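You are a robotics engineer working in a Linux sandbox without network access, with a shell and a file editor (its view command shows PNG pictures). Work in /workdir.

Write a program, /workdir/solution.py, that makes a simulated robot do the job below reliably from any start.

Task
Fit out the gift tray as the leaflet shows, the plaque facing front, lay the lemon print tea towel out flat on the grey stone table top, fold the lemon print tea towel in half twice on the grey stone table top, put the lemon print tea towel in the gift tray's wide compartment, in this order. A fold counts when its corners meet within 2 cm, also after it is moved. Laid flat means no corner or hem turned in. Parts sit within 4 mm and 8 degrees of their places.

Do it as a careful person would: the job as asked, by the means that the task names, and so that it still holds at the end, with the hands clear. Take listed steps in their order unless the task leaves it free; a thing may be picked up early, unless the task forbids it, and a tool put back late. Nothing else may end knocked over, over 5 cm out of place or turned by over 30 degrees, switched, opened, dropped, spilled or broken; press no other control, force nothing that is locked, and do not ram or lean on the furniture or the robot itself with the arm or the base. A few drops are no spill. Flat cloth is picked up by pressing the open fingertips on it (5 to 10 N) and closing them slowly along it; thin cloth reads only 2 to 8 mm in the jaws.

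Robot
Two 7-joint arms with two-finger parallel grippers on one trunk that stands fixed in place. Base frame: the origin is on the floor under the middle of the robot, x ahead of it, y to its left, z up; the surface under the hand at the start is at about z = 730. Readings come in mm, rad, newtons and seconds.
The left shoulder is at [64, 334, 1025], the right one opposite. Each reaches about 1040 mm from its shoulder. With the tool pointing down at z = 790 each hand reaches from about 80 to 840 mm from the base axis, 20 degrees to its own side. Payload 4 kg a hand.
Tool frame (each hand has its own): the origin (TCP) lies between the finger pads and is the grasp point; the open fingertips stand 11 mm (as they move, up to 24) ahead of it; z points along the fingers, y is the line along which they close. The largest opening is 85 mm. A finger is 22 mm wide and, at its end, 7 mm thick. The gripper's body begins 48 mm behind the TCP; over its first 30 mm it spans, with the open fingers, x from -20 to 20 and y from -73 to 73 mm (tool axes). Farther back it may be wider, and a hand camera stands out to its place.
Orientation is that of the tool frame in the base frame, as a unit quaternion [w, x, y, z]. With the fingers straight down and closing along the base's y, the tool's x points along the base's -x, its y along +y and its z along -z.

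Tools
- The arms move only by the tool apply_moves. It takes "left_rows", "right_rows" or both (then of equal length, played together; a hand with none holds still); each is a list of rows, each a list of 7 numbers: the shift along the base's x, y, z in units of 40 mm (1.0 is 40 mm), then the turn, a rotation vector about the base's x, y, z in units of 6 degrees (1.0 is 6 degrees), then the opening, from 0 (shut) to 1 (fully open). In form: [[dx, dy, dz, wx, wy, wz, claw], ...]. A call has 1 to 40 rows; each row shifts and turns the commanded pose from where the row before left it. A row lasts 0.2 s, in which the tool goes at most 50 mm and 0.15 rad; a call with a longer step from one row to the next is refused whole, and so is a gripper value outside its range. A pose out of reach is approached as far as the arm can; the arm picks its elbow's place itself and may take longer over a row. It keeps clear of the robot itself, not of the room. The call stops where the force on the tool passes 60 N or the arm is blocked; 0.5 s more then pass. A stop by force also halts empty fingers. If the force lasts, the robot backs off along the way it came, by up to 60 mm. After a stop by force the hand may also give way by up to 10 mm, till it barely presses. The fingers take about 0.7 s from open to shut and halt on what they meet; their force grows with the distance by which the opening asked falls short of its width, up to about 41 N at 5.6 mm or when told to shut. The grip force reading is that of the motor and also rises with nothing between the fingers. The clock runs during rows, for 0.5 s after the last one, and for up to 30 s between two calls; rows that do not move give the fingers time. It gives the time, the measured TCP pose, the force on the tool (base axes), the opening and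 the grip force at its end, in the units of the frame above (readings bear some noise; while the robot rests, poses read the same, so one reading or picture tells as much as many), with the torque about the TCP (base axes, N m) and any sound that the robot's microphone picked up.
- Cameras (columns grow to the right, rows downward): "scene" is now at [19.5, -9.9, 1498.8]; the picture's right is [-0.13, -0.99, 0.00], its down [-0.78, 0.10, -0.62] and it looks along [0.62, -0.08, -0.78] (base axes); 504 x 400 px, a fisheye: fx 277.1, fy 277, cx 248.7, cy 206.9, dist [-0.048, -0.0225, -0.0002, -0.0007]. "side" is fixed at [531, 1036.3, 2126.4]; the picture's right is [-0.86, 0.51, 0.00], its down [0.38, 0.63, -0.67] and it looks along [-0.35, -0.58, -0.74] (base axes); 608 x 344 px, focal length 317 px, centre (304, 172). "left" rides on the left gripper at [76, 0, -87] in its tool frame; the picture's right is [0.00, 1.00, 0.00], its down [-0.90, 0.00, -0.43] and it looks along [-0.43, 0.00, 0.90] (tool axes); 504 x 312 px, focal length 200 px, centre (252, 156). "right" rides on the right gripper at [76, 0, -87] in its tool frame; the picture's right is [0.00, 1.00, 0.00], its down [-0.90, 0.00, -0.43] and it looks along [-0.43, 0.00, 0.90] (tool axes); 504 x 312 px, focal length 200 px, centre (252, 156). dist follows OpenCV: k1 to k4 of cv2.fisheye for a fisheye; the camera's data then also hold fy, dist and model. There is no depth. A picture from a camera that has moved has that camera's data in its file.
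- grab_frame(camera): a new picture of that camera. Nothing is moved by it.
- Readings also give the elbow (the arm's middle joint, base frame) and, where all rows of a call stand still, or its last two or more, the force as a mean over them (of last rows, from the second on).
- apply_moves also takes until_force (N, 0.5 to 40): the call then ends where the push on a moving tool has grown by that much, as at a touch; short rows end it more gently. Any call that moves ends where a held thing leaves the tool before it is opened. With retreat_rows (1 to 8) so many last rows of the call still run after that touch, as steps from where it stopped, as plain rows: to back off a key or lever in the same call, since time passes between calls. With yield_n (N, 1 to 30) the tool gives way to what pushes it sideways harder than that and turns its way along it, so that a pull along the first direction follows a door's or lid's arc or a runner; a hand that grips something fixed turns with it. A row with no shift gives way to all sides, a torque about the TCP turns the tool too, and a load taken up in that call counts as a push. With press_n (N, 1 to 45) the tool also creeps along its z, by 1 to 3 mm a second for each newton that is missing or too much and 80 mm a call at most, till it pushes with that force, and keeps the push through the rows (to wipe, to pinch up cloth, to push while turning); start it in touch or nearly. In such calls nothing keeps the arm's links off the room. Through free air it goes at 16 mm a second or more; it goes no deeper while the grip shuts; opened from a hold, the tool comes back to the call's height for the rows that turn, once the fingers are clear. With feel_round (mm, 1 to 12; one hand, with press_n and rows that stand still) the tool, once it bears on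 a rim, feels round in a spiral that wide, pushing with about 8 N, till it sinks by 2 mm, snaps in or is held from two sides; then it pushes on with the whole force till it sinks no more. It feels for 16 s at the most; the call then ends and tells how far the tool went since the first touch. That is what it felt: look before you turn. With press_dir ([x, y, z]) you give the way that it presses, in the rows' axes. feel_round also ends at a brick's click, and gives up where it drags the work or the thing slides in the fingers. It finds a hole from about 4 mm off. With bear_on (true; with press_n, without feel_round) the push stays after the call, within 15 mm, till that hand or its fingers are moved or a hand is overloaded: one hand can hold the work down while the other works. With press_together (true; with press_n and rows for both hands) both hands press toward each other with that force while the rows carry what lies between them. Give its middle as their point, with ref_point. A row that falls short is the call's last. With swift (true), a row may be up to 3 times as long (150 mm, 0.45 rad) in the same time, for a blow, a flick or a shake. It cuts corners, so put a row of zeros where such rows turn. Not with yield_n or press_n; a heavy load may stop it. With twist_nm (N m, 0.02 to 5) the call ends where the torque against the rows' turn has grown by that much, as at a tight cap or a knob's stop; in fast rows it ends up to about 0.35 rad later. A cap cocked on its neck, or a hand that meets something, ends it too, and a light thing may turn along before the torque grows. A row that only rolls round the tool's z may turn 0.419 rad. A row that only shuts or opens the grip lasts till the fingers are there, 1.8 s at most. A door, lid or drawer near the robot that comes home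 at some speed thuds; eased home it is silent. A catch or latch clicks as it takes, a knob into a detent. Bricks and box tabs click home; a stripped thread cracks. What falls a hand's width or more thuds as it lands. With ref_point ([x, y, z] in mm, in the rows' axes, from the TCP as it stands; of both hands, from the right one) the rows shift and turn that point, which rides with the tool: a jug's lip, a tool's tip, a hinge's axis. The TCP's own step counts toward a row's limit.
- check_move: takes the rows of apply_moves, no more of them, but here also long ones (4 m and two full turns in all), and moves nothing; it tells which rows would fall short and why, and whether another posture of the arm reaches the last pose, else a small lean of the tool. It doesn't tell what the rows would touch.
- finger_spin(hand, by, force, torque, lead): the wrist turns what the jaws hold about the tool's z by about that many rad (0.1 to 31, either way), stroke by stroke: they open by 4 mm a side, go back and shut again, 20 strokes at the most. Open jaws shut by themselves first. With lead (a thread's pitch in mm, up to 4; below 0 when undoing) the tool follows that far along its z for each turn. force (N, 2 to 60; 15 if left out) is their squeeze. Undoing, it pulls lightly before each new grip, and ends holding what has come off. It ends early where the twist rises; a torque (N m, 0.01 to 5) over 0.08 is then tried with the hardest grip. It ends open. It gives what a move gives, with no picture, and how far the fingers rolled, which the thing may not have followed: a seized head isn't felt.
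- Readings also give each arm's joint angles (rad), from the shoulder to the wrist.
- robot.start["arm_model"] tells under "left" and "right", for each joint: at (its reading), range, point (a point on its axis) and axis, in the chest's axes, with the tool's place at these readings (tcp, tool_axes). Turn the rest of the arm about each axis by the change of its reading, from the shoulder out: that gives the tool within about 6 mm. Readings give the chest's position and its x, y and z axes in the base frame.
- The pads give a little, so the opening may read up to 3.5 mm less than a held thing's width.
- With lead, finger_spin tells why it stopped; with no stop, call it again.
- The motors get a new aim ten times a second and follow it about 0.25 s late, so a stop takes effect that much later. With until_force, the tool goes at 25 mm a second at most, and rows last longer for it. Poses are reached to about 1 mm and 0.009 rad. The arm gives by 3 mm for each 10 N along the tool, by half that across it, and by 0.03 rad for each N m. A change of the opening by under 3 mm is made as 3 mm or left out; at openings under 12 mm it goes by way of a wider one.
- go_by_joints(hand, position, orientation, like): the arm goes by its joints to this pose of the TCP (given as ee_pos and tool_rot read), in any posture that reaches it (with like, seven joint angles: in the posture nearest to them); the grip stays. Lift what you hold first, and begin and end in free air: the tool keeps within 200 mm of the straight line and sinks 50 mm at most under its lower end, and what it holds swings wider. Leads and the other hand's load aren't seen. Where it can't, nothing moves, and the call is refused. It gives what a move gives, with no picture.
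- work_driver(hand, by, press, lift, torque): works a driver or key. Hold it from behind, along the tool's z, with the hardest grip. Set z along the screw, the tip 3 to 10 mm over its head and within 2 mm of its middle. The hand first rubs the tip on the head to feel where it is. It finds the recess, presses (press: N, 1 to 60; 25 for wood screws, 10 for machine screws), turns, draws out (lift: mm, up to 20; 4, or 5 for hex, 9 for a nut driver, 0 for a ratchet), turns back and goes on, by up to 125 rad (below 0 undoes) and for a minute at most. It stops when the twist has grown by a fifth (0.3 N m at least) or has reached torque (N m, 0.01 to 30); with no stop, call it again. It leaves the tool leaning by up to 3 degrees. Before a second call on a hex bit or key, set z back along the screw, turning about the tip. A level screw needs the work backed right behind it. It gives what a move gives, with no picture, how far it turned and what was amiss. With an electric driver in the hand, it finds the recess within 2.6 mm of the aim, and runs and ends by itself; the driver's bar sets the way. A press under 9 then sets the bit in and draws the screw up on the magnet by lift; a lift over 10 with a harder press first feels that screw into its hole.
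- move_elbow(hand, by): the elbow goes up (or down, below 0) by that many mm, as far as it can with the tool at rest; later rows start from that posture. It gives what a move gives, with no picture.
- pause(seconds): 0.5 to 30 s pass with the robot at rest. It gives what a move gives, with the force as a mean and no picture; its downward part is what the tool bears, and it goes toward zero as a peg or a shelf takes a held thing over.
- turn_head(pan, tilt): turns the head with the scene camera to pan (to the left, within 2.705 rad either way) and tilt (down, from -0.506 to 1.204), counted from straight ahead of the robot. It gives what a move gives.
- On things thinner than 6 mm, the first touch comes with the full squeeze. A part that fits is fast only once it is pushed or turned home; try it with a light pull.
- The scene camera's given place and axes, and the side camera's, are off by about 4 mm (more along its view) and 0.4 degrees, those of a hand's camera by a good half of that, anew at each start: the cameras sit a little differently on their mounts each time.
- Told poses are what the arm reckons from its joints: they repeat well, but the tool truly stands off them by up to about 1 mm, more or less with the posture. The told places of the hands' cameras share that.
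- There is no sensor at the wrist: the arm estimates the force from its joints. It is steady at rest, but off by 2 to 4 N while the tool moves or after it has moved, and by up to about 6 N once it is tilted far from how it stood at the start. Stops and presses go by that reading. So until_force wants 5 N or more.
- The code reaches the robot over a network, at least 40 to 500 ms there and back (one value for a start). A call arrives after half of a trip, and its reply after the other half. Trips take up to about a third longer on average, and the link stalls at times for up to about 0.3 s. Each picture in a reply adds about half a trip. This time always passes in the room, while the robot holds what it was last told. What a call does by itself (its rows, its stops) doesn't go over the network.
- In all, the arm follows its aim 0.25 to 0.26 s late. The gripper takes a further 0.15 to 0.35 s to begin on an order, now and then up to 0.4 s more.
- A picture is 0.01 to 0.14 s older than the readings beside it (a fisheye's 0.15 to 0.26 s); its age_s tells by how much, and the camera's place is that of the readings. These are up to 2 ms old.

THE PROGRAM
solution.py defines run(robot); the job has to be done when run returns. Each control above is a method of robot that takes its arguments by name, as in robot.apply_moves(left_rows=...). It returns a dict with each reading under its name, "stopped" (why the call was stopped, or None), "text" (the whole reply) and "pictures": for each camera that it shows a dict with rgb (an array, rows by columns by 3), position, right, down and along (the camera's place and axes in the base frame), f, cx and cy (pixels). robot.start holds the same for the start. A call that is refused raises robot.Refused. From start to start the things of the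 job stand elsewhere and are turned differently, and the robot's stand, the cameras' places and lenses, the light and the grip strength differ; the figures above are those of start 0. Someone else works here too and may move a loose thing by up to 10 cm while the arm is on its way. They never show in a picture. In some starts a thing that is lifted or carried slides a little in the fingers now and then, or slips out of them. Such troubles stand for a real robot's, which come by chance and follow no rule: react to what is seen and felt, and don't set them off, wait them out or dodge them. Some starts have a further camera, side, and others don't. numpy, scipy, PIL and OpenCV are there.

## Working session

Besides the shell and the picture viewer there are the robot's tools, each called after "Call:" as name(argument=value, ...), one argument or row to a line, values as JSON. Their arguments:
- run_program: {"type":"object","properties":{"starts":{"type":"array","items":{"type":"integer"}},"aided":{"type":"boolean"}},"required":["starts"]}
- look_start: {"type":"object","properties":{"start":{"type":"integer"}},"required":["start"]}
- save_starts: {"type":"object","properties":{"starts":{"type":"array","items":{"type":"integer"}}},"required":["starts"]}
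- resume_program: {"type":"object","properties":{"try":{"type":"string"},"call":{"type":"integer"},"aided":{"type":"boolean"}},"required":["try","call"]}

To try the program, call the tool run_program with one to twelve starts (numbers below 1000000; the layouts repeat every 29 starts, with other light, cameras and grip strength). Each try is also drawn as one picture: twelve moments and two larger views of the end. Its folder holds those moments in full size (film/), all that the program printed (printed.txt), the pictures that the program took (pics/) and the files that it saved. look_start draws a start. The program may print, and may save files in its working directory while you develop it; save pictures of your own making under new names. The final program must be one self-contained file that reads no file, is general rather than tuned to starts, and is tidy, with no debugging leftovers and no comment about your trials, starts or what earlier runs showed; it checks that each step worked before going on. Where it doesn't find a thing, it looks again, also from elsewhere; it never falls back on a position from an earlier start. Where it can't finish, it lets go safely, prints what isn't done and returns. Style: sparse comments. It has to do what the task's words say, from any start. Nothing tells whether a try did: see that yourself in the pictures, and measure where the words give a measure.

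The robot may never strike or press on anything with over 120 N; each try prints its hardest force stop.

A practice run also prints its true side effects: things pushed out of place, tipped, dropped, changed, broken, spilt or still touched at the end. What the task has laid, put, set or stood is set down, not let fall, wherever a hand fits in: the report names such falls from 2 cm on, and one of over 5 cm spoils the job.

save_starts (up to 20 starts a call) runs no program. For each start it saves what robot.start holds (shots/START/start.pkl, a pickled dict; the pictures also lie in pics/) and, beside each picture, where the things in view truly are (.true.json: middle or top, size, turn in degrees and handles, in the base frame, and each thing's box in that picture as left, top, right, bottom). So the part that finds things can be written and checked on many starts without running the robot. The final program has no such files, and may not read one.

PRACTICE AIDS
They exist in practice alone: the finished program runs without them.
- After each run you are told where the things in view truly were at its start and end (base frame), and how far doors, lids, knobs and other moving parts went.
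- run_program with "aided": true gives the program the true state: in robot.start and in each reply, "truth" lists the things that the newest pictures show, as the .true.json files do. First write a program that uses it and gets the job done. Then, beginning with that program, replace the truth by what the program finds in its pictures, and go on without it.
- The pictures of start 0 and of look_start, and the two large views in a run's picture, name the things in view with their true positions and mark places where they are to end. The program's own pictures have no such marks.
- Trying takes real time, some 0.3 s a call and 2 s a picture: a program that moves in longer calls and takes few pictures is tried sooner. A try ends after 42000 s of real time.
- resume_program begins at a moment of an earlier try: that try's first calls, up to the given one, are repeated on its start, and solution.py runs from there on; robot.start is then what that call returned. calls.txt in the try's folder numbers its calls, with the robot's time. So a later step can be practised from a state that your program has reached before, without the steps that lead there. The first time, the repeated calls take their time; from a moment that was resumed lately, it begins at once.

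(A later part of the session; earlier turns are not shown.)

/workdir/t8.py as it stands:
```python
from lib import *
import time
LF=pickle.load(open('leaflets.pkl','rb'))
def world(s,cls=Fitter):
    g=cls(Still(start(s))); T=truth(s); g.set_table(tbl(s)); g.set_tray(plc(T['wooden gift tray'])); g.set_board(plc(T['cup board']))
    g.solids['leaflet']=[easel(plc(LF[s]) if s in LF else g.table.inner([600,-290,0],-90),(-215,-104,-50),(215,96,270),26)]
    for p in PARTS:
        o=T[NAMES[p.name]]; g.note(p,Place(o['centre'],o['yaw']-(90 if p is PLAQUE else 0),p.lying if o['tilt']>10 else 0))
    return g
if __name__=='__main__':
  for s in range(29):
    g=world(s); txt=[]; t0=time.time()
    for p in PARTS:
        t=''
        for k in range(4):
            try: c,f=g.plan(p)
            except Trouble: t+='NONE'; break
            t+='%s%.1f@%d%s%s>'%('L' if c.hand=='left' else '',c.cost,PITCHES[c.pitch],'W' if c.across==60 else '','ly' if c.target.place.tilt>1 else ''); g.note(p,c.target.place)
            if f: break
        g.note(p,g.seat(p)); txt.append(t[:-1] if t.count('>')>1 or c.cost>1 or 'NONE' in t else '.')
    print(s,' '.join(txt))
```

```bash
cd /workdir && cat src/t_cloth.py src/z_run.py
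```

```text
LONG, SHORT = 450.0, 314.0
STITCH, STRIPE, INSET, FLAP = 3.0, 13.0, 17.0, 53.0


def left_of(d):
    return np.cross(UP, d)


def unburnt(pic):
    """The picture with what is too bright for the camera counted as very bright."""
    colour = pic["colour"].copy()
    burnt, pale = pic["rgb"][..., :2].min(-1) >= 249, pic["rgb"][..., 2] >= 249
    colour[pale, 2] = colour[pale].max(-1)
    colour[burnt] *= np.maximum(1.35 / colour[burnt, :1], 1)
    return dict(pic, colour=colour)


def hull_of(mask):
    hull = np.zeros(mask.shape, np.uint8)
    if mask.any():
        cv2.fillConvexPoly(hull, cv2.convexHull(np.argwhere(mask)[:, ::-1].astype(np.int32)), 1)
    return hull > 0


def cloth_mask(colour, usable, step):
    """The towel and its stripe. Where glare takes the cream away, cloth is what is lighter than the table nearby,
    and where it whitens the table too, what the print encloses."""
    def largest(mask):
        parts = [part for part in blobs(closed(mask, 2)) if (part & (lemon | stripe)).sum() > 300 / step ** 2]
        if not parts:
            raise Trouble("the towel is not in view")
        return parts[0]

    light, yellow, red = tints(colour, 0.7)
    cream = opened((yellow > 0.13) & (red < 0.045) & (light > 0.3) & usable, 1)
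    lemon = opened((yellow > 0.45) & (red < 0.03 + 0.08 * yellow) & usable, 1)
    bare = usable & ~near(cream | (yellow < -0.16) & (light < 1), 35 / step) & (light > 0.6)
    ground, weight = (cv2.GaussianBlur(np.float32(image), (0, 0), 25 / step) + 1e-4 for image in (colour[..., 0] * bare, bare))
    bright = (colour[..., 0] > 1.13 * np.maximum(ground / weight, 1)) & usable
    burnt = colour[..., 0] > 1.3
    dazzled = near(opened(bare & burnt, 2), 150 / step) & near(burnt, 12 / step)
    white = dazzled & near(burnt, 3 / step) & usable
    around = cv2.morphologyEx(colour[..., 0], cv2.MORPH_CLOSE, disc(9 / step))
    stripe = (yellow < 0.03) & (colour[..., 0] < 0.72 * around) & closed(cream | bright | white, 9 / step)
    stripe |= (yellow < -0.2) & usable & near(cream | bright | white, 7 / step)
    stripe &= ~dazzled | (yellow < -0.15) & (colour[..., 0] < 0.8)
    glare = near(stripe, 11 / step) | near(lemon, 24 / step) | (yellow > 0.045) & near(lemon, 75 / step)
    printed = opened(lemon | stripe, 1)
    sure = cream | stripe | lemon | bright & glare & ~dazzled | white & near(printed, 8 / step)
    printed &= largest(sure | white & near(printed, 40 / step))
    mask = opened(ndimage.binary_fill_holes(largest(sure | white & near(hull_of(printed), 6 / step))), 2)
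    mask = largest(mask & near(opened(mask, 14 / step), 8 / step))
    return mask, stripe & mask


def outline_of(sheet, mask):
    """Evenly spaced points round a mask, with the mask to their left."""
    rim = max(cv2.findContours(mask.astype(np.uint8), cv2.RETR_EXTERNAL, cv2.CHAIN_APPROX_NONE)[0], key=len)
    line = sheet.point(ndimage.gaussian_filter1d(rim[:, 0, ::-1].astype(float), 1.5, axis=0, mode="wrap"))
    if np.cross(line, np.roll(line, -1, 0))[:, 2].sum() < 0:
        line = line[::-1]
    line = np.vstack([line, line[:1]])
    arc = np.r_[0, np.cumsum(np.linalg.norm(np.diff(line, axis=0), axis=1))]
    return np.stack([np.interp(np.arange(0, arc[-1], STITCH), arc, line[:, i]) for i in range(3)], 1)


class Nook:
    """A point of the outline with the ways onward and back from it; true for a corner of the towel itself."""

    def __init__(self, index, tip, onward, back, true):
        self.index, self.tip, self.onward, self.back, self.true = index, tip, onward, back, true
        self.inward = unit(onward + back + 0.2 * left_of(onward - back))


class Line:
    """Two points to hang the towel from, left and right as seen toward its nearer end, with the flap between them and that end."""

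    def __init__(self, left, right, flap, cost):
        self.ends, self.flap, self.cost = (left, right), flap, cost
        wide = norm(left - right) > SHORT + 10
        self.width, self.length = (LONG, SHORT) if wide else (SHORT, LONG)
        self.pairs = [self.ends] if flap else [self.ends, self.ends[::-1]]

    def flip(self):
        """Makes it a line by which the towel is laid on its other face."""
        self.pairs, self.flap = [self.ends[::-1]], 0


class Cloth:
    """The towel as it shows from above: its outline, where that is a hem with its blue stripe, and its corners."""

    def __init__(self, sheet, colour, seen, allowed):
        self.sheet, self.colour, self.seen = sheet, colour, seen
        self.mask, self.stripe = cloth_mask(colour, seen & allowed, sheet.step)
        self.area = self.mask.sum() * sheet.step ** 2
        self.middle = sheet.points[self.mask].mean(0)
        self.depth = cv2.distanceTransform(self.mask.astype(np.uint8), cv2.DIST_L2, 5) * sheet.step
        self.outline = outline_of(sheet, self.mask)
        way = unit(self.shifted(4) - self.shifted(-4))
        inside = self.outline + np.arange(5, 22, 1.5)[:, None, None] * left_of(way)
        striped = sheet.sample(self.stripe, inside).max(0) > 0.4
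        self.hemmed = ndimage.uniform_filter1d(striped.astype(float), 11, mode="wrap") > 0.55
        a, b = unit(self.outline - self.shifted(-13)), unit(self.shifted(13) - self.outline)
        self.bend = np.degrees(np.arctan2(np.cross(a, b)[:, 2], (a * b).sum(1)))
        peaks = (self.bend >= min(52, self.bend.max())) & (self.bend == ndimage.maximum_filter1d(self.bend, 41, mode="wrap"))
        self.tips = [self.nook_at(k) for k in np.flatnonzero(peaks)]
        self.corners = [nook for nook in self.tips if nook.true]

    def shifted(self, count):
        return np.roll(self.outline, -count, 0)

    def nook_at(self, k):
        n, runs = len(self.outline), (np.arange(3, 24), -np.arange(3, 24))
        ways = [unit(self.outline[(k + run[15:]) % n].mean(0) - self.outline[(k + run[:5]) % n].mean(0)) for run in runs]
        true = min(self.hemmed[(k + run) % n].mean() for run in runs) > 0.7
        return Nook(k, self.outline[k], *ways, bool(true))

    def hem_lines(self):
        """For each end of the towel, the line nearest to it that joins two straight hems, if there is one."""
        spots = np.flatnonzero(ndimage.minimum_filter1d(self.hemmed, 19, mode="wrap") & (abs(self.bend) < 16))
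        if not len(spots):
            return
        points, ways = self.outline[spots], unit(self.shifted(10) - self.shifted(-10))[spots]
        along, across = (np.einsum("knx,kx->kn", self.outline - points[:, None], axis) for axis in (ways, left_of(ways)))
        ahead, behind = ((sense * along * (across < 45)).max(1) for sense in (1, -1))
        chords, forward = points - points[:, None], unit(ways[:, None] - ways)
        skew = abs((unit(chords) * forward).sum(-1))
        fits = (ways @ ways.T < -0.85) & ((chords * left_of(forward)).sum(-1) > 220) & (skew < 0.2)
        fits &= (np.minimum(ahead[:, None], behind) >= FLAP) & (np.maximum(ahead[:, None], behind) < np.minimum(0.36 * (ahead + behind), 98))
        while fits.any():
            i, j = np.unravel_index(np.where(fits, ahead[:, None] + behind + 100 * skew, np.inf).argmin(), fits.shape)
            end = np.roll(self.hemmed, -spots[i])[:(spots[j] - spots[i]) % len(self.outline)]
            sharp = sum(norm(corner.tip - points[k]) < 80 and self.blunt(corner) < 10 for corner in self.corners for k in (i, j))
            flap = max(ahead[i], behind[j])
            yield Line(*(points[k] + INSET * left_of(ways[k]) for k in (j, i)), flap, flap / 20 - 2 * sharp - 3 * end.mean())
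            fits &= forward @ forward[i, j] < 0.7

    def tip_lines(self, opening):
        """Lines between two outermost points; good ones are long, have little cloth ahead and hems behind them."""
        n, run = len(self.outline), np.arange(5, 40)
        for j, i in {tuple(int(np.argmax(self.outline @ direction(yaw + off))) for off in (50, -50)) for yaw in range(0, 360, 15)}:
            left, right = self.outline[[j, i]]
            forward = left_of(unit(right - left))
            worth = min(norm(left - right), SHORT) - max(norm(left - right) - LONG, 0) * 3 - 2 * ((self.outline - left) @ forward).max()
            worth += 90 * (self.hemmed[(j + run) % n].mean() + self.hemmed[i - run].mean())
            worth += 60 * sum(norm(corner.tip - tip) < 25 for corner in self.corners for tip in (left, right))
            yield Line(*(self.room_for(tip, forward, opening) for tip in (left, right)), 0, 20 - worth / 40)

    def room_for(self, tip, way, opening):
        """The point nearest to a tip at which both open fingertips stand on the cloth."""
        grid = np.stack(np.meshgrid(np.arange(-90, 91, 2.0), np.arange(-90, 91, 2.0), [0.0]), -1).reshape(-1, 3)
        feet = np.array([s * (opening / 2 + 6) * way + t * 9 * left_of(way) for s in (-1, 1) for t in (-1, 1)])
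        depth = self.sheet.sample(self.depth, tip + grid[:, None] + feet).min(1)
        return tip + grid[np.argmin(np.linalg.norm(grid, axis=1) + 1000 * (depth < 2))]

    def box(self):
        """The least rectangle round the outline: its frame, with y the axis nearer to the base's y, and its size."""
        middle, size, angle = cv2.minAreaRect(self.outline[:, :2].astype(np.float32))
        quarters = int(round(angle / 90))
        return Place(at(middle, self.middle[2]), angle - 90 * quarters), np.roll(size, quarters)

    def quad(self):
        """The four outermost points: near right, far right, far left, near left."""
        flat = self.box()[0].into(self.outline)
        return self.outline[np.argmax(flat[:, :2] @ np.array([[-1, 1, 1, -1], [-1, -1, 1, 1]]), 0)]

    def squared(self, reach=32):
        """The same corners, taken where the sides next to them would meet."""
        quad, corners = self.quad(), []
        for corner, before, after in zip(quad, np.roll(quad, 1, 0), np.roll(quad, -1, 0)):
            ways = unit([before - corner, after - corner])
            normals = np.array([left_of(way) for way in ways])[:, :2]
            points = np.array([self.rim(corner + reach * way, inward)[:2] for way, inward in zip(ways, ways[::-1])])
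            corners.append(at(np.linalg.pinv(normals) @ (normals * points).sum(1), corner[2]))
        return np.array(corners)

    def rim(self, point, inward):
        """Where the line through a point close to the outline crosses it."""
        line = self.outline - point
        close = (abs(line @ left_of(inward)) < 9) & (abs(line @ inward) < 60)
        return point + inward * (np.median(line[close] @ inward) if close.any() else 0)

    def outermost(self, point, way, radius):
        """The point of the outline round this one that lies farthest this way."""
        close = self.outline[np.linalg.norm(self.outline - point, axis=1) < radius]
        best = max(close, key=lambda p: p @ way, default=point)
        return best if norm(best - point) < radius - 2 * STITCH else point

    def across(self, a, b, inset):
        """On the line through two points close to the outline, the two that lie this far within it."""
        return np.array([self.rim(p, unit(q - p)) + inset * unit(q - p) for p, q in ((a, b), (b, a))])

    def recess(self, k):
        """How far the corner of the top layer, known by the bend of its stripe, stays behind this one of the four outermost."""
        corner, after, _, before = np.roll(self.squared(), -k, 0)
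        ways, grid = unit([before - corner, after - corner]), np.indices((80, 80)).reshape(2, -1).T - 10.0
        legs = np.array([[a + t * b for t in (-0.3, -0.15, 0, 0.15, 0.3)] for a, b in (ways, ways[::-1])])
        points = corner + (grid @ ways)[:, None, None, None] + np.arange(0, 28, 3)[:, None] * legs[:, :, None]
        match = self.sheet.sample(self.stripe, points).mean(3).max(2).min(1)
        bends = grid[match > min(0.8, match.max() - 0.05)]
        astray = match.max() < 0.6 or (self.stripe & (self.depth > 42)).sum() > 200 / self.sheet.step ** 2
        return np.inf if astray else norm(bends[bends.sum(1) > bends.sum(1).max() - 2].mean(0) - STRIPE)

    def blunt(self, corner):
        """How far a corner stays behind the point where its two hems would meet."""
        n = len(self.outline)
        a, b = (self.outline[(corner.index + run) % n].mean(0) for run in (np.arange(8, 24), -np.arange(8, 24)))
        normals = np.array([left_of(corner.onward), left_of(corner.back)])[:, :2]
        meet = np.linalg.lstsq(normals, [normals[0] @ a[:2], normals[1] @ b[:2]], rcond=None)[0]
        return float((corner.tip[:2] - meet) @ corner.inward[:2])

    def mitres(self):
        """For an open towel: frames at the points where its hems meet, with x inward."""
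        sharp = [corner.tip - self.blunt(corner) * corner.inward for corner in self.corners]
        tips = np.array([next((p for p in sharp if norm(p - tip) < 45), tip) for tip in self.squared(65)])
        return [Place(tip, heading(unit(a - tip) + unit(b - tip))) for tip, a, b in zip(tips, np.roll(tips, 1, 0), np.roll(tips, -1, 0))]

    def is_open(self):
        return len(self.corners) > 1 and self.hemmed.mean() > 0.87 and self.area > max(0.6 * LONG * SHORT, 0.8 * self.box()[1].prod())

    def gathers(self):
        """For an open towel: by how much its most gathered side is short, and two points between which to pull that out."""
        tips = np.array([place.origin for place in self.mitres()])
        sides = np.linalg.norm(np.roll(tips, -1, 0) - tips, axis=1)
        short = np.maximum(np.roll([LONG, SHORT] * 2, int(sides[1::2].sum() > sides[::2].sum())) - sides, 1)
        k = short.argmax()
        a, b, c, d = np.roll(tips, -k, 0)
        share = max(short[k - 2] / (short[k] + short[k - 2]), 0.1)
        return short[k], self.across(a + share * (d - a), b + share * (c - b), 10)

    def is_oblong(self, size, slack):
        corners = self.squared()
        sides = np.linalg.norm(np.roll(corners, -1, 0) - corners, axis=1)
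        return abs(sides + 4 - np.tile(size, 2)).max() < slack + 4 and abs(self.area / self.box()[1].prod() - 1) < 0.14

    def shows_all(self, blunt):
        """Whether all hems and corners lie open."""
        return len(self.corners) == 4 and self.hemmed.mean() > 0.965 and max(map(self.blunt, self.corners)) < blunt

    def is_smooth(self, slack):
        return self.is_open() and self.gathers()[0] < slack


def run(robot):
    job = Packer(robot)
    steps = [("fit out the tray", job.fit_out), ("make room on the table", job.clear_bed),
             ("lay out the towel, fold it twice and put it in the tray", job.pack_towel), ("slide the tray and the board back", job.tidy)]
    try:
        while steps:
            steps[0][1]()
            del steps[0]
    except (Trouble, robot.Refused) as trouble:
        print(f"Not done: {'; '.join(name for name, _ in steps)} ({trouble}).")
        for step in (job.put_down, job.return_tray) if job.homes else (job.clear_hands,) if job.table else ():
            with suppress(Trouble, robot.Refused):
                step()
```

```bash
cd /workdir && cat src/i_fitter.py src/d_motion.py
```

```text
PITCHES = np.arange(-80, 81, 10)
AHEAD, PLAY, SAG, OFF_MIDDLE = 10.0, 9.0, 34.0, 88.0
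CARRY_HEIGHT = 150.0


def from_front(place):
    """The target, distance, yaws and pitch of a look at a standing plate's face."""
    return place.origin, 190, place.yaw + 180 + np.array([0, 20, -20, 40, -40]), 52


class Holds:
    """What each way for a hand to hold a part in one place costs, by pitch and by the side of the camera."""

    def __init__(self, mover, part, place, h=FITS):
        self.part, self.place, self.hand = part, place, h
        self.sides = np.arange(0, 360, 15 if part.round else 90)
        self.costs = np.full((len(PITCHES), len(self.sides)), np.inf)
        low = [name for name in mover.solids if name not in ("room", "leaflet")]
        for i, j in np.ndindex(self.costs.shape):
            p, R = self.pose(i, j)
            opening = part.across(self.sides[j]) + PLAY
            if opening < JAW and R[2, 2] < -0.55 and mover.arm[h].strain(p, R) < 1:
                points, radii = mover.arm[h].balls(p, R, opening)
                if (points[:, 2] - radii).min() > mover.floor() + 1:
                    self.costs[i, j] = mover.cost(h, p, R, opening, (part.name,), (0, 80), 5) + (PITCHES[i] / 70) ** 2
            if np.isfinite(self.costs[i, j]):
                self.costs[i, j] += 3 * max(0, 1 - mover.clearance(h, p, R, opening, low) / 18) ** 2 + 8 * R[2, 1] ** 2

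    def pose(self, i, j, place=None, held=None):
        """A plate that lies flat is taken by its edges with the lowest corners of the fingers."""
        place = place or self.place
        R = place.R @ tool(self.sides[j], PITCHES[i])
        if held is None:
            held = [-10 * np.tanh(9 * R[2, 0]), 0, 20] - 4 * R[2] if self.part.lies_flat(place) else AHEAD * UP
        return place.out(self.part.grip) - R @ held, R


class Carry:
    """The best way to take a part from one place to another: a pitch, and a side at either end."""

    def __init__(self, source, target, extra=0.0):
        self.source, self.target, self.part, self.hand = source, target, source.part, source.hand
        costs = source.costs[:, :, None] + target.costs[:, None, :]
        if not self.part.round:
            period = 180 if self.part is DIVIDER else 360
            costs += np.where((source.sides[:, None] - target.sides) % period, np.inf, 4 * (source.sides % 180 == 0))
        self.cost = costs.min() + extra
        self.pitch, self.first, self.last = np.unravel_index(costs.argmin(), costs.shape)
        self.across = self.part.across(source.sides[self.first])
        self.held = AHEAD * UP

    def start(self, place=None):
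        return self.source.pose(self.pitch, self.first, place)

    def end(self, place=None):
        return self.target.pose(self.pitch, self.last, place, self.held)


class Fitter(Finder):
    """Brings the parts to their seats."""

    def settle(self, h, p, R):
        """Takes out what the arm falls short of a pose."""
        self.go(h, p, R)
        for _ in range(2):
            if not self.there(h, p, R, 0.7, 0.3):
                self.go(h, self.aim[h][0] + 0.9 * (p - self.pos(h)), R @ self.rot(h).T @ self.aim[h][1])

    def bare_spot(self):
        """The middle of the widest bare patch of the table in front of the robot."""
        sheet = Sheet(self.table, (60, -200), (520, 320), 5)
        colour, seen = sheet.draw([self.overview(60, 260)], 0)
        bare = seen & ~opened(abs(tints(colour)[1]) > 0.1, 1) & (self.room(sheet.points + UP) > 0)
        return sheet.point(np.unravel_index(ndimage.distance_transform_edt(np.pad(bare, 1))[1:-1, 1:-1].argmax(), bare.shape))

    def bench(self, part, h):
        """A free spot at which a part is set down to be taken anew; a fallen plaque needs the most room."""
        if part is PLAQUE and self.places[part].tilt > 45:
            return self.bare_spot()
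        others = [each.name for each in PARTS if each is not part]
        if h == FITS:
            spots = [self.tray.out([-44, y, TRAY_FLOOR]) for y in (0, -55, 55)]
        else:
            spots = [self.board.out([56, y, BOARD_TOP]) for y in (0, -45, 45)]
        return max(spots, key=lambda spot: min(self.room(spot + 20 * UP, others), 60))

    def detours(self, source, seat):
        """Carries to the bench. A lying part may first have to be laid another way round."""
        part, h = source.part, source.hand
        spot = self.bench(part, h)
        for yaw in [0] if part.round else self.tray.yaw + np.array([-37, 37]) if part is DIVIDER else range(0, 360, 20):
            place = part.resting(spot, yaw)
            with suppress(Trouble):
                if part is PLAQUE:
                    self.view_pose(FITS, *from_front(place))
                yield Carry(source, Holds(self, part, place, h), Carry(Holds(self, part, place), seat).cost + 2 + 2 * (h != FITS))
        for swing in (0, 50, -50, 90, -90) if source.costs[abs(PITCHES) < 55].min() > 4 else ():
            place = part.resting(spot, self.arm[FITS].azimuth(spot) + 180 * part.round + swing, True)
            yield Carry(source, Holds(self, part, place, h), Holds(self, part, place).costs[abs(PITCHES) < 55].min() + 7)

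    def plan(self, part):
        place, seat = self.places[part], Holds(self, part, self.seat(part))
        source = Holds(self, part, place)
        carries = [Carry(source, seat, 0 if place.tilt < 3 else np.inf)]
        if carries[0].cost > 2:
            carries += self.detours(source, seat)
            if part is not DIVIDER and self.table.into(place.origin)[1] > 100:
                carries += self.detours(Holds(self, part, place, other(FITS)), seat)
        best = min(carries, key=lambda carry: carry.cost)
        if best.cost == np.inf:
            raise Trouble(f"the {part.name} cannot be reached")
        return best, best.target is seat

    def sighted(self, carry, opening):
        """Looks at the part from close by, just before it is taken."""
        h, part, place = carry.hand, carry.part, carry.source.place
        p, R = carry.start()
        if part is DIVIDER:
            yaw = self.arm[h].azimuth(place.origin)
            pic = self.look(h, place.origin, 230, yaw + wrap(2 * (place.yaw - yaw)) / 2 + np.array([0, 180, 20, -20, 40, -40]), 10)
        elif part is PLAQUE and place.tilt < 45:
            pic = self.look(h, *from_front(place))
        elif unit(place.origin - p - R @ (CAMERA_AT - 40 * UP))[2] > -0.35 or not part.round:
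            pic = self.look(h, place.origin, 190)
        else:
            self.travel(h, p - 40 * R[:, 2], R, self.floor() + CARRY_HEIGHT, opening)
            pic = self.frame(h)
        found = self.confirmed(pic, part, place, 20 if part is DIVIDER else 9)
        if found and part.round and place.tilt == 0:
            found = self.confirmed(pic, part, self.rest(part, found.origin, found.yaw))
        if found is None:
            raise Trouble(f"the {part.name} is not where it was")
        return self.centred(pic, found) if part is DIVIDER else found

    def pick(self, carry):
        h, part, across = carry.hand, carry.part, carry.across
        opening = across + max([PLAY] + [w for w in (14, 22) if self.clearance(h, *carry.start(), across + w, (part.name,)) > 3])
        place = self.sighted(carry, opening)
        p, R = carry.start(place)
        way = -UP if part.lies_flat(place) else R[:, 2]
        if not self.there(h, p - 40 * way, R, 15, 20) or not part.round:
            self.travel(h, p - 50 * way, R, self.floor() + CARRY_HEIGHT, opening)
        self.settle(h, p - 34 * way, R)
        if part.lies_flat(place):
            self.touch(h, self.aim[h][0] + 44 * way)
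            self.go(h, self.pos(h) + 2.5 * UP)
        elif self.touch(h, self.aim[h][0] + 34 * way, 12):
            raise Trouble(f"the fingers meet something at the {part.name}")
        carry.held = self.close_on(h, part, place, across) * [1, 0, 1]

    def close_on(self, h, part, place, across):
        """Grips a part and lifts it; gives its gripping point in the tool's frame."""
        self.grip(h, max(across - 9, 0))
        if not max(across - 8, 0.8) < self.width(h) < across + 4:
            raise Trouble(f"the {part.name} is not in the fingers")
        p, R = self.pose(h)
        self.load[h] = (place.out(part.corners) - p) @ R
        del self.solids[part.name]
        self.go(h, self.aim[h][0] + 24 * UP, step=12)
        return (place.out(part.grip) - p) @ R

    def hover(self, h, p, R):
        width = self.width(h)
        self.travel(h, p, R, self.floor() + CARRY_HEIGHT)
        if self.width(h) < width - 2.5:
            raise Slipped("the part is no longer in the fingers")

    def release(self, h):
        self.aim[h] = self.aim[h] if self.there(h, *self.aim[h], 3) else self.pose(h)
        self.load.pop(h, None)
        with suppress(Slipped):
            self.grip(h, min(self.width(h) + PLAY + 1, JAW))
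        p, R = self.aim[h]
        with suppress(Slipped):
            self.move({h: [(p - 34 * R[:, 2], R), (p - 34 * R[:, 2] + 30 * UP, R)]}, step=18)

    def lower(self, h, part, place, p, R):
        self.hover(h, p + SAG * UP, R)
        self.touch(h, p - 6 * UP)
        short = self.pos(h)[2] - p[2]
        self.release(h)
        self.note(part, place)
        if short > 7:
            raise Trouble(f"the {part.name} has come down on something")

    def set_down(self, carry, place):
        self.lower(carry.hand, carry.part, place, *carry.end(place))

    def topple(self):
        """The plaque that lies on its face is stood on an edge, a little past upright, so that it tips onto its back."""
        place, spot = self.places[BACK], self.bench(PLAQUE, FITS) + BACK.half[2] * UP
        sources = [Holds(self, BACK, Place(place.origin, 0, R=turn(place.R[:, 0], a) @ place.R)) for a in range(0, 360, 90)]
        targets = [Holds(self, BACK, Place(spot - 25 * direction(yaw), yaw, 14)) for yaw in range(0, 360, 30)]
        carry = min((Carry(source, target) for source in sources for target in targets), key=lambda carry: carry.cost)
        if carry.cost == np.inf:
            raise Trouble("the plaque cannot be turned over")
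        self.pick(carry)
        self.set_down(carry, carry.target.place)

    def take_by_edges(self):
        """Takes the divider that lies flat off its middle, on the side where it lies freer."""
        place, options = self.places[DIVIDER], []
        up, pic = place.R[:, 0] * np.sign(place.R[2, 0]), self.look(FITS, place.origin, 300)
        for along, shift in product((place.R[:, 1], -place.R[:, 1]), (OFF_MIDDLE, -OFF_MIDDLE)):
            p, R = place.origin + shift * along + 14 * up, np.c_[along, np.cross(along, up), -up]
            beside = project(pic, p + grid_of((-10, 10), (-36, -29, 29, 36), (14,)) @ R.T)
            options.append((self.cost(FITS, p, R, 62, (DIVIDER.name, "board"), (8, 80), 5) - 3 * sampled(stone(pic["colour"]), beside).mean(), p, R))
        cost, p, R = min(options, key=lambda option: option[0])
        if cost == np.inf:
            raise Trouble("the divider cannot be reached")
        self.travel(FITS, p + 40 * up, R, self.floor() + CARRY_HEIGHT, 62)
        if self.touch(FITS, p - 8 * up):
            self.go(FITS, self.pos(FITS) + 4 * up)
        self.close_on(FITS, DIVIDER, place, 2 * DIVIDER.half[2])

    def hand_over(self):
        """The other hand takes the divider by its faces and stands it beside the board."""
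        h, place = other(FITS), DIVIDER.resting(self.board.out([BOARD_HALF[0] + 28, 0, 0]), self.board.yaw)
        self.hover(FITS, np.array([480, -20, self.floor() + 210]), tool(0, 0, 45))
        middle, R = self.pos(FITS) + self.rot(FITS) @ self.load[FITS].mean(0), tool(0, 0, -45)
        p = middle - (DIVIDER.grip[2] + AHEAD) * R[:, 2]
        self.travel(h, p - 110 * R[:, 2], R, self.floor() + CARRY_HEIGHT, 28)
        self.go(h, p - 40 * R[:, 2])
        self.touch(h, p, 12)
        self.grip(h, 0)
        if not 2 < self.width(h) < 10:
            self.release(h)
            raise Trouble("the other hand does not get the divider")
        self.load[h] = (self.pos(FITS) + self.load[FITS] @ self.rot(FITS).T - p) @ R
        self.release(FITS)
        self.park(FITS)
        side = min((90, -90), key=lambda side: abs(wrap(place.yaw + side)))
        self.lower(h, DIVIDER, place, place.out(DIVIDER.grip) + AHEAD * UP, tool(place.yaw + side))

    def insert(self, carry):
        """Lowers the part into its seat, a plate with a slight stir that lets both its ends in; tells whether it went down."""
        part = carry.part
        for looked_again in (False, True):
            p, R = carry.end(self.seat(part))
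            self.hover(FITS, p + (part.depth + 45) * UP, R)
            if self.follow_tray(self.frame(FITS)) or looked_again:
                break
            self.find_tray()
        p, R = carry.end(self.seat(part))
        self.settle(FITS, p + (part.depth + SAG) * UP, R)
        (mouth, R), claw = self.aim[FITS], self.claw[FITS]
        mouth = mouth - SAG * UP
        stir = [] if part.round else [mouth + 1.6 * direction(50 * k) + (1 - k / 2) * UP for k in range(15)] + [mouth - 7 * UP]
        self.move({FITS: [(q, R) for q in stir + [mouth - (part.depth + 9) * UP]]}, until_force=7)
        if self.pos(FITS)[2] > p[2] + 3:
            feel = {"feel_round": 3} if self.pos(FITS)[2] > p[2] + 7 else {}
            self.play({FITS: [(*self.aim[FITS], claw)] * 5}, press_n=14, press_dir=DOWN, **feel)
        return self.pos(FITS)[2] < p[2] + 3.5 + part.depth / 4

    def is_near_seat(self, part, mm, degrees):
        place = self.places[part]
        return norm(place.origin - self.seat(part).origin) < mm and min(place.tilt, 180 - place.tilt * (part is DIVIDER)) < degrees

    def is_seated(self, part):
        yaws = self.tray.yaw + np.array([0, 20, -20, 180, 160, 200, 40, -40, 140, 220, 90, -90])
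        pic = self.look(FITS, self.tray.out([80, -15 * (part is PLAQUE), INSERT_TOP]), 250, yaws, 36)
        if not self.follow_tray(pic):
            pic = self.find_tray()
        return self.confirmed(pic, part, self.seat(part), 12 if part is DIVIDER else 5) is not None

    def advance(self, part):
        """Takes a part to its seat, or to where it can be taken better; tells whether it is seated."""
        if part is DIVIDER and abs(self.places[part].R[2, 0]) > 0.75:
            self.take_by_edges()
            self.hand_over()
            return False
        carry, final = self.plan(part)
        if carry.hand != FITS:
            self.park(FITS)
        self.pick(carry)
        if not final:
            self.set_down(carry, carry.target.place)
        elif any(self.insert(carry) for attempt in range(2)) or part is not DIVIDER:
            self.release(FITS)
            self.note(part, self.seat(part))
            if not self.is_seated(part):
                raise Trouble(f"the {part.name} does not sit right")
            return True
        else:
            self.set_down(carry, part.resting(self.bench(part, FITS), self.tray.yaw + 37))
        return False

    def clear_hands(self):
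        for h in HANDS:
            if h in self.load or self.pos(h)[2] < self.floor() + 90:
                self.release(h)
        if self.arm["left"].azimuth(self.pos("left")) < 50:
            self.park("left", 55)

    def fit(self, part):
        last = None if part in self.places else self.board.origin
        for attempt in range(14):
            try:
                if last is not None:
                    if self.locate(part, last) is BACK:
                        self.places[part] = self.places[BACK]
                        self.topple()
                        last = self.places[BACK].origin
                        continue
                    if self.is_near_seat(part, 6, 20) and (self.is_seated(part) or self.is_near_seat(part, 4, 8)):
                        return
                if self.advance(part):
                    return
                last = None
            except Lost:
                raise
            except Trouble:
                held = [self.pos(h) for h in self.load]
                last = held[0] if held else self.places.get(part, self.board).origin
            self.clear_hands()
        raise Trouble(f"the {part.name} is not in its place")

    def fit_out(self):
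        pic = self.survey()
        self.note(DIVIDER, self.board.inner([60, 0, BOARD_TOP + 23]))
        self.note(PLAQUE, self.board.inner([-27.6, 121.5, BOARD_TOP + 30], -90))
        for k, part in enumerate(PARTS):
            self.take_stock(self.find_board() if k else pic, PARTS[k:])
            self.fit(part)


class Mover(Rig):
    """Moves that mind the arms' reach and the room."""

    def __init__(self, robot):
        super().__init__(robot)
        self.arm = {h: Arm(h, robot.start) for h in HANDS}
        self.table = None
        self.solids = {}
        self.load = {}

    def floor(self):
        return self.table.origin[2]

    def room(self, points, only=None):
        """How far these points of the table lie from the named things, or from all and the table's front edge."""
        gaps = [distance(points) for name in only or self.solids if name != "arm" for distance in self.solids.get(name, [])]
        return np.min(gaps + [self.table.into(points)[..., 0] + 1000 * bool(only)], axis=0)

    def clearance(self, h, p, R, opening, skip=(), load=None):
        points, radii = self.arm[h].balls(p, R, opening)
        if load is not None:
            points, radii = np.vstack([points, load @ R.T + p]), np.r_[radii, np.zeros(len(load))]
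        gaps = [(distance(points) - radii).min() for name, group in self.solids.items() if name not in skip
                for distance in group]
        return min(gaps, default=100.0)

    def apart(self, poses):
        (a, ra), (b, rb) = (self.arm[h].balls(*poses[h], 50) for h in HANDS)
        return float((np.linalg.norm(a[:, None] - b[None], axis=-1) - ra[:, None] - rb[None]).min())

    def cost(self, h, p, R, opening, skip=(), rises=(0,), room=12.0):
        """Infinite for a pose out of reach or in collision; small for an easy one with room around it."""
        strain = max(self.arm[h].strain(p + rise * UP, R) for rise in rises)
        if strain >= 1:
            return np.inf
        gap = min(self.clearance(h, p + rise * UP, R, opening, skip) for rise in rises)
        return np.inf if gap < 1 else strain ** 2 + 3 * max(0, 1 - gap / room) ** 2

    def there(self, h, p, R, mm=6.0, degrees=3.0):
        return norm(self.pos(h) - p) < mm and np.degrees(norm(rotvec(R @ self.rot(h).T))) < degrees

    def raise_elbow(self, h, slack=60.0):
        p, R = self.pose(h)
        top = self.arm[h].elbow(p - HAND_LENGTH * R[:, 2])
        elbow = np.array(self.now[h + "_elbow"])
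        if norm(top - elbow) > slack:
            self.call("move_elbow", hand=h, by=float(np.clip(top[2] - elbow[2], 0, 380) + 10))

    def wake(self):
        """Turns both wrists toward the middle of their range and raises the elbows."""
        axes = {h: self.robot.start["arm_model"][h]["axis"][6] for h in HANDS}
        self.move({h: [(None, turn(axes[h], -np.degrees(self.joints(h)[6]) / 2) @ self.rot(h))] for h in HANDS})
        for h in HANDS:
            self.raise_elbow(h)

    def unwind(self, h, limit=1.6):
        """Brings an arm whose shoulder or wrist has rolled over back to its usual posture, by way of a straight wrist."""
        if abs(self.joints(h)[[2, 4]]).max() < limit:
            return
        u, v, z = self.table.into(self.pos(h))
        self.aim[h] = self.pose(h)
        self.move({h: [(self.table.out([u, v, max(z, 200)]), None), (self.table.out([min(u, 300), max(v, -300), max(z, 200)]), None)]})
        now, ahead = self.joints(h), -SIDE[h] * np.radians(self.table.yaw)
        roll = (now[0] + now[2] - ahead) / 2
        postures = np.array([now, [roll + ahead, 0, roll, 1.5, now[4], 0, now[6]], [ahead, 0, 0, 1.5, 0, 0, 0], [ahead, 0.2, 0, 1.5, 0, 1.44, 0]])
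        for joints in np.vstack([np.linspace(a, b, int(abs(b - a).max() / 0.7) + 2)[1:] for a, b in zip(postures, postures[1:])]):
            p, R = self.arm[h].pose(joints)
            orientation = np.roll(Rotation.from_matrix(R).as_quat(), 1).tolist()
            with suppress(self.robot.Refused):
                if self.call("go_by_joints", hand=h, position=p.tolist(), orientation=orientation, like=joints.tolist())["stopped"]:
                    break
        self.aim[h] = self.pose(h)

    def route(self, h, p, R, height):
        p0, R0 = self.aim[h]
        a, b = (at(p0, max(p0[2], height)), R0), (at(p, max(p[2], height)), R)
        fine, kept = self.arm[h].between(a, b) + [b], [a]
        for pose, (q, S) in zip(fine, fine[1:]):
            if norm(q - kept[-1][0]) > 44 or np.degrees(norm(rotvec(S @ kept[-1][1].T))) > 7.9:
                kept.append(pose)
        return [a] + [self.dodged(h, *pose) for pose in kept[1:]] + [b, (np.asarray(p, float), R)]

    def dodged(self, h, p, R):
        """A pose on the way, shifted off the wall and the leaflet as far as is needed."""
        low = [name for name in self.solids if name not in ("room", "leaflet")]
        for shift in sorted(((u, v, 0) for u in range(-120, 61, 20) for v in range(0, 221, 20)), key=norm):
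            q = p + self.table.R @ shift
            if self.clearance(h, q, R, JAW, low, self.load.get(h)) > 18 and (not any(shift) or self.arm[h].strain(q, R) < 1):
                return q, R
        return p, R

    def stages(self, h, way):
        """The elbow drifts sideways as the hand turns, so the way is cut into stages near a wall and before the wrist straightens."""
        arm, stages, turned = self.arm[h], [[]], 0.0
        for (q, S, *_), (p, R, *claw) in zip(way[:1] + way, way):
            turned += max(np.degrees(norm(rotvec(R @ S.T))), abs(arm.azimuth(p) - arm.azimuth(q)))
            room = self.room(arm.elbow(p - HAND_LENGTH * R[:, 2]), ["room"])
            if turned > max(20, (room - 60) / 1.5) or abs(arm.bend(p, R)) < 0.25 <= abs(arm.bend(q, S)):
                stages, turned = stages + [[]], 0.0
            stages[-1].append((p, R, *claw))
        return stages

    def travel(self, h, p, R, height=0.0, opening=None, step=45.0):
        """Goes to a pose by way of the given height."""
        for limit in (1.6, 1.2, 0):
            self.unwind(h, limit)
            claw = self.claw[h] if opening is None else opening / JAW
            way = [(q, S, claw) for q, S in self.route(h, p, R, height)]
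            for k, stage in enumerate(self.stages(h, [way[0][:2]] + way[1:])):
                if k:
                    self.raise_elbow(h, 20)
                if self.move({h: stage}, step=step):
                    break
            if self.there(h, p, R):
                return self.raise_elbow(h, 25 if self.room(np.array(self.now[h + "_elbow"]), ["room"]) < 170 else 60)
            self.aim[h] = self.pose(h)
            back = unit(at(self.arm[h].shoulder + [420, 0, 0] - self.pos(h), 0))
            self.go(h, self.pos(h) + 25 * back + [0, 0, 20 if self.pos(h)[2] < 1000 else -20])
            self.raise_elbow(h)
        raise Trouble(f"the {h} hand does not get to {np.round(p)}")

    def touch(self, h, p, force=6.0):
        """Moves toward p till something is met; tells whether it was."""
        return bool(self.go(h, p, until_force=force))

    def view_pose(self, h, target, distance, yaws=None, pitch=15.0):
        """A pose whose camera has the target in the part of the picture that the fingers leave free."""
        arm, best = self.arm[h], (np.inf, None)
        base = arm.azimuth(target)
        for rank, yaw in enumerate(base + np.arange(-150, 151, 30) if yaws is None else yaws):
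            for extra in (0, -15, 15, 30, 45):
                R = tool(yaw, pitch + extra)
                p = target - distance * (R @ unit([-0.22, 0, 1])) - R @ CAMERA_AT
                cost = self.cost(h, p, R, JAW, room=35) + abs(extra) / 25
                cost += np.degrees(norm(rotvec(R @ self.aim[h][1].T))) / 250 if yaws is None else rank / 10
                best = min(best, (cost, (p, R)), key=lambda b: b[0])
        if best[1] is None:
            raise Trouble(f"no view of {np.round(target)} for the {h} hand")
        return best[1]

    def look(self, h, target, distance, yaws=None, pitch=15.0):
        p, R = self.view_pose(h, np.asarray(target, float), distance, yaws, pitch)
        self.travel(h, p, R, min(p[2], 880), None if h in self.load else JAW)
        return self.frame(h)

    def park(self, h, wide=20):
        arm = self.arm[h]
        u, v, z = self.table.into(at(arm.shoulder + 420 * direction(wide if h == "left" else -wide), 1080))
        p = self.table.out([u, max(v, -440), z])
        self.travel(h, p, tool(arm.azimuth(p)), 880)
```

```bash
cd /workdir && cat q86.py; echo -----; cat z86.py; echo -----; cat p247.py; echo ----; cat a86.py | head -60
```

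```text
from lib import *
from r86 import files,END
from m87 import stages
import re
def prepd(f):
    p=loadpic(f); g=grey_of(p['rgb'][:200:3,::3].reshape(-1,3)); p['colour']=(p['rgb']/g).astype(np.float32); p['free']=np.ones(p['rgb'].shape[:2],np.uint8); p['free'][215:]=0; return p
def cases():
    out=[]
    for s,(t,c) in END.items():
        out.append(('086_%d'%s,stages(s)[3],Place([*t[:2],730],t[2]).into(np.array(c,float)),stages(s)[2]))
    for d in sorted(glob.glob('runs/08[0-5]_*')):
        if not os.path.exists(d+'/out.txt'): continue
        lines=open(d+'/out.txt').read().split('\n'); Lg=None
        for i,l in enumerate(lines):
            if l.startswith('TRAY ') and 'gap' in l and not any(x.startswith('TAKE') for x in lines[max(i-3,0):i]):
                Lg=Lg or pickle.load(open(d+'/log.pkl','rb')); c=int(re.search(r'c=(\d+)',l).group(1))
                n=sum(e[0]=='grab_frame' for e in Lg[:c]); F=[f for f in files(d.split('start')[1],d[5:8]) if '/000_' not in f]
                out.append((d[5:].replace('start',''),F[n-1],np.array(eval(re.search(r'(\[\[.*\]\])',l).group(1)),float),None))
    return out
def cloth_of(f,z=12):
    p=prepd(f); c=on_level(p,[p['cx'],p['cy']-46],730.); sh=Sheet(Place(c,0),(-260,-260),(260,260),1.5)
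    cl=Cloth(sh,*sh.draw([unburnt(p)],z),True); cl.pic=p
    return cl
if __name__=='__main__':
    D=[]
    for name,f,c,f1 in cases():
        cl=cloth_of(f); r=[cl.recess(k) for k in range(4)]; k=int(np.argmin(r)); o=np.argsort(c[:,2])
        g=max(norm(a-b) for a in c for b in c); top=c[o[3]]; outer=c[:,:2].min(0)
        print(name,os.path.basename(f)[:-4],'gap %.0f'%g,'recess %.1f'%r[k],'true recess',(top[:2]-outer).round(),'%.0f'%norm(top[:2]-outer),'dz %.0f'%(top[2]-c[o[0],2]),np.sort(cl.box()[1]).round())
        D.append((name,f,c,f1,cl.quad()[k]))
    pickle.dump(D,open('/tmp/D.pkl','wb'))
-----
from q86 import *
def bend(f,q,z=12):
    self=cl=cloth_of(f,z); sq=cl.squared(); k=np.linalg.norm(cl.quad()-q,axis=1).argmin()
    corner, after, _, before = np.roll(sq, -k, 0)
    ways, grid = unit([before - corner, after - corner]), np.indices((60, 60)).reshape(2, -1).T - 10.0
    legs = np.array([[a + t * b for t in (-0.3, -0.15, 0, 0.15, 0.3)] for a, b in (ways, ways[::-1])])
    points = corner + (grid @ ways)[:, None, None, None] + np.arange(0, 28, 3)[:, None] * legs[:, :, None]
    match = self.sheet.sample(self.stripe, points).mean(3).max(2).min(1)
    bends = grid[match > min(0.8, match.max() - 0.05)]; r=bends[bends.sum(1) > bends.sum(1).max() - 2].mean(0)
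    return corner+r@ways,cl.pic,r-STRIPE,ways
for n,f,c,f1,q in pickle.load(open('/tmp/D.pkl','rb'))[:10]:
    a,pa,ra,w=bend(f,q); b,pb,rb,_=bend(f1,q); base=(pa['position']-pb['position'])*[1,1,0]; H=pa['position'][2]-742
    z=6+(b-a)@base/(base@base)*H
    sh=Sheet(Place(a-2*w.sum(0),0),(-11,-11),(12,12),1); zs=np.arange(0,45); S=[]
    for h in zs:
        u,v=(sh.draw([p],h)[0][...,0] for p in (pa,pb)); S.append(np.corrcoef(u.ravel(),v.ravel())[0,1])
    print(n,'true z',c[:,2].max()-6,'bend z %.1f'%z,'corr z',zs[np.argmax(S)]-6,'%.2f'%max(S),'base %.0f'%norm(base),'rot %.0f'%np.degrees(np.arccos(min(1,pa['right']@pb['right']))),ra.round(),rb.round())
-----
from t8 import *
from q86 import prepd
import time
d='runs/086_start247/pics/%s_right.png'
g=world(15); print(type(g))
ov=prepd(d%164); S=g.sightings(ov,BACK); print([(p.origin.round(),round(s,2)) for p,s in S[:2]])
pics=[prepd(d%167),prepd(d%171)]; it=iter(pics); g.look=lambda *a,**k:next(it)
place,score=g.peer(BACK,S[0][0],ov['position']); print('peer',place.origin.round(1),place.yaw,place.tilt,score,place.R.round(2))
pic=prepd(d%175)
for a in range(0,360,90):
    q=Place(place.origin,0,R=turn(place.R[:,0],a)@place.R); f,s=g.fitted([pic],BACK,q); print(a,f.origin.round(1),round(s,2))
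pickle.dump((place.origin,place.R),open('/tmp/back.pkl','wb'))
----
import pickle,numpy as np
A=sum((pickle.load(open('/tmp/l%d.pkl'%k,'rb')) for k in (0,1)),[])
H=[r for r in A if r['hemline']<20]; R=[r for r in A if r['hemline']>=20 and r['miss']<80]
def show(n,S): print('%-34s n=%3d now %.2f next %.2f  P(>.72) in 1: %.2f 2: %.2f 3: %.2f'%(n,len(S),np.mean([r['now'] for r in S]),np.mean([r['later'][0] for r in S]),*[np.mean([max(r['later'][:k])>.72 for r in S]) for k in (1,2,3)])) if S else None
if __name__=='__main__':
  show('hem lines',H); show('tip lines',R); show('first',[r for r in R if r['k']==0]); R=[r for r in R if r['k']>0]
  for key,edges in dict(notch=(-1,12,25,40,60,300),hem=(-1,.3,.6,.85,1),corners=(-1,0,1,2),len=(0,200,270,324,400,460,600),behind=(-1,.6,1.2,1.7,2),ahead=(-1,8,20,40,200)).items():
    for a,b in zip(edges,edges[1:]): show('%s %s..%s'%(key,a,b),[r for r in R if a<r[key]<=b])
  for a,b in ((-1,25),(25,45),(45,300)): show('2 corners, notch %d..%d'%(a,b),[r for r in R if r['corners']==2 and a<r['notch']<=b])
  N=[r for r in R if max(r['near'])<85]; show('adjacent',[r for r in N if (r['which'][0]-r['which'][1])%2]); show('diagonal',[r for r in N if abs(r['which'][0]-r['which'][1])==2])
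```

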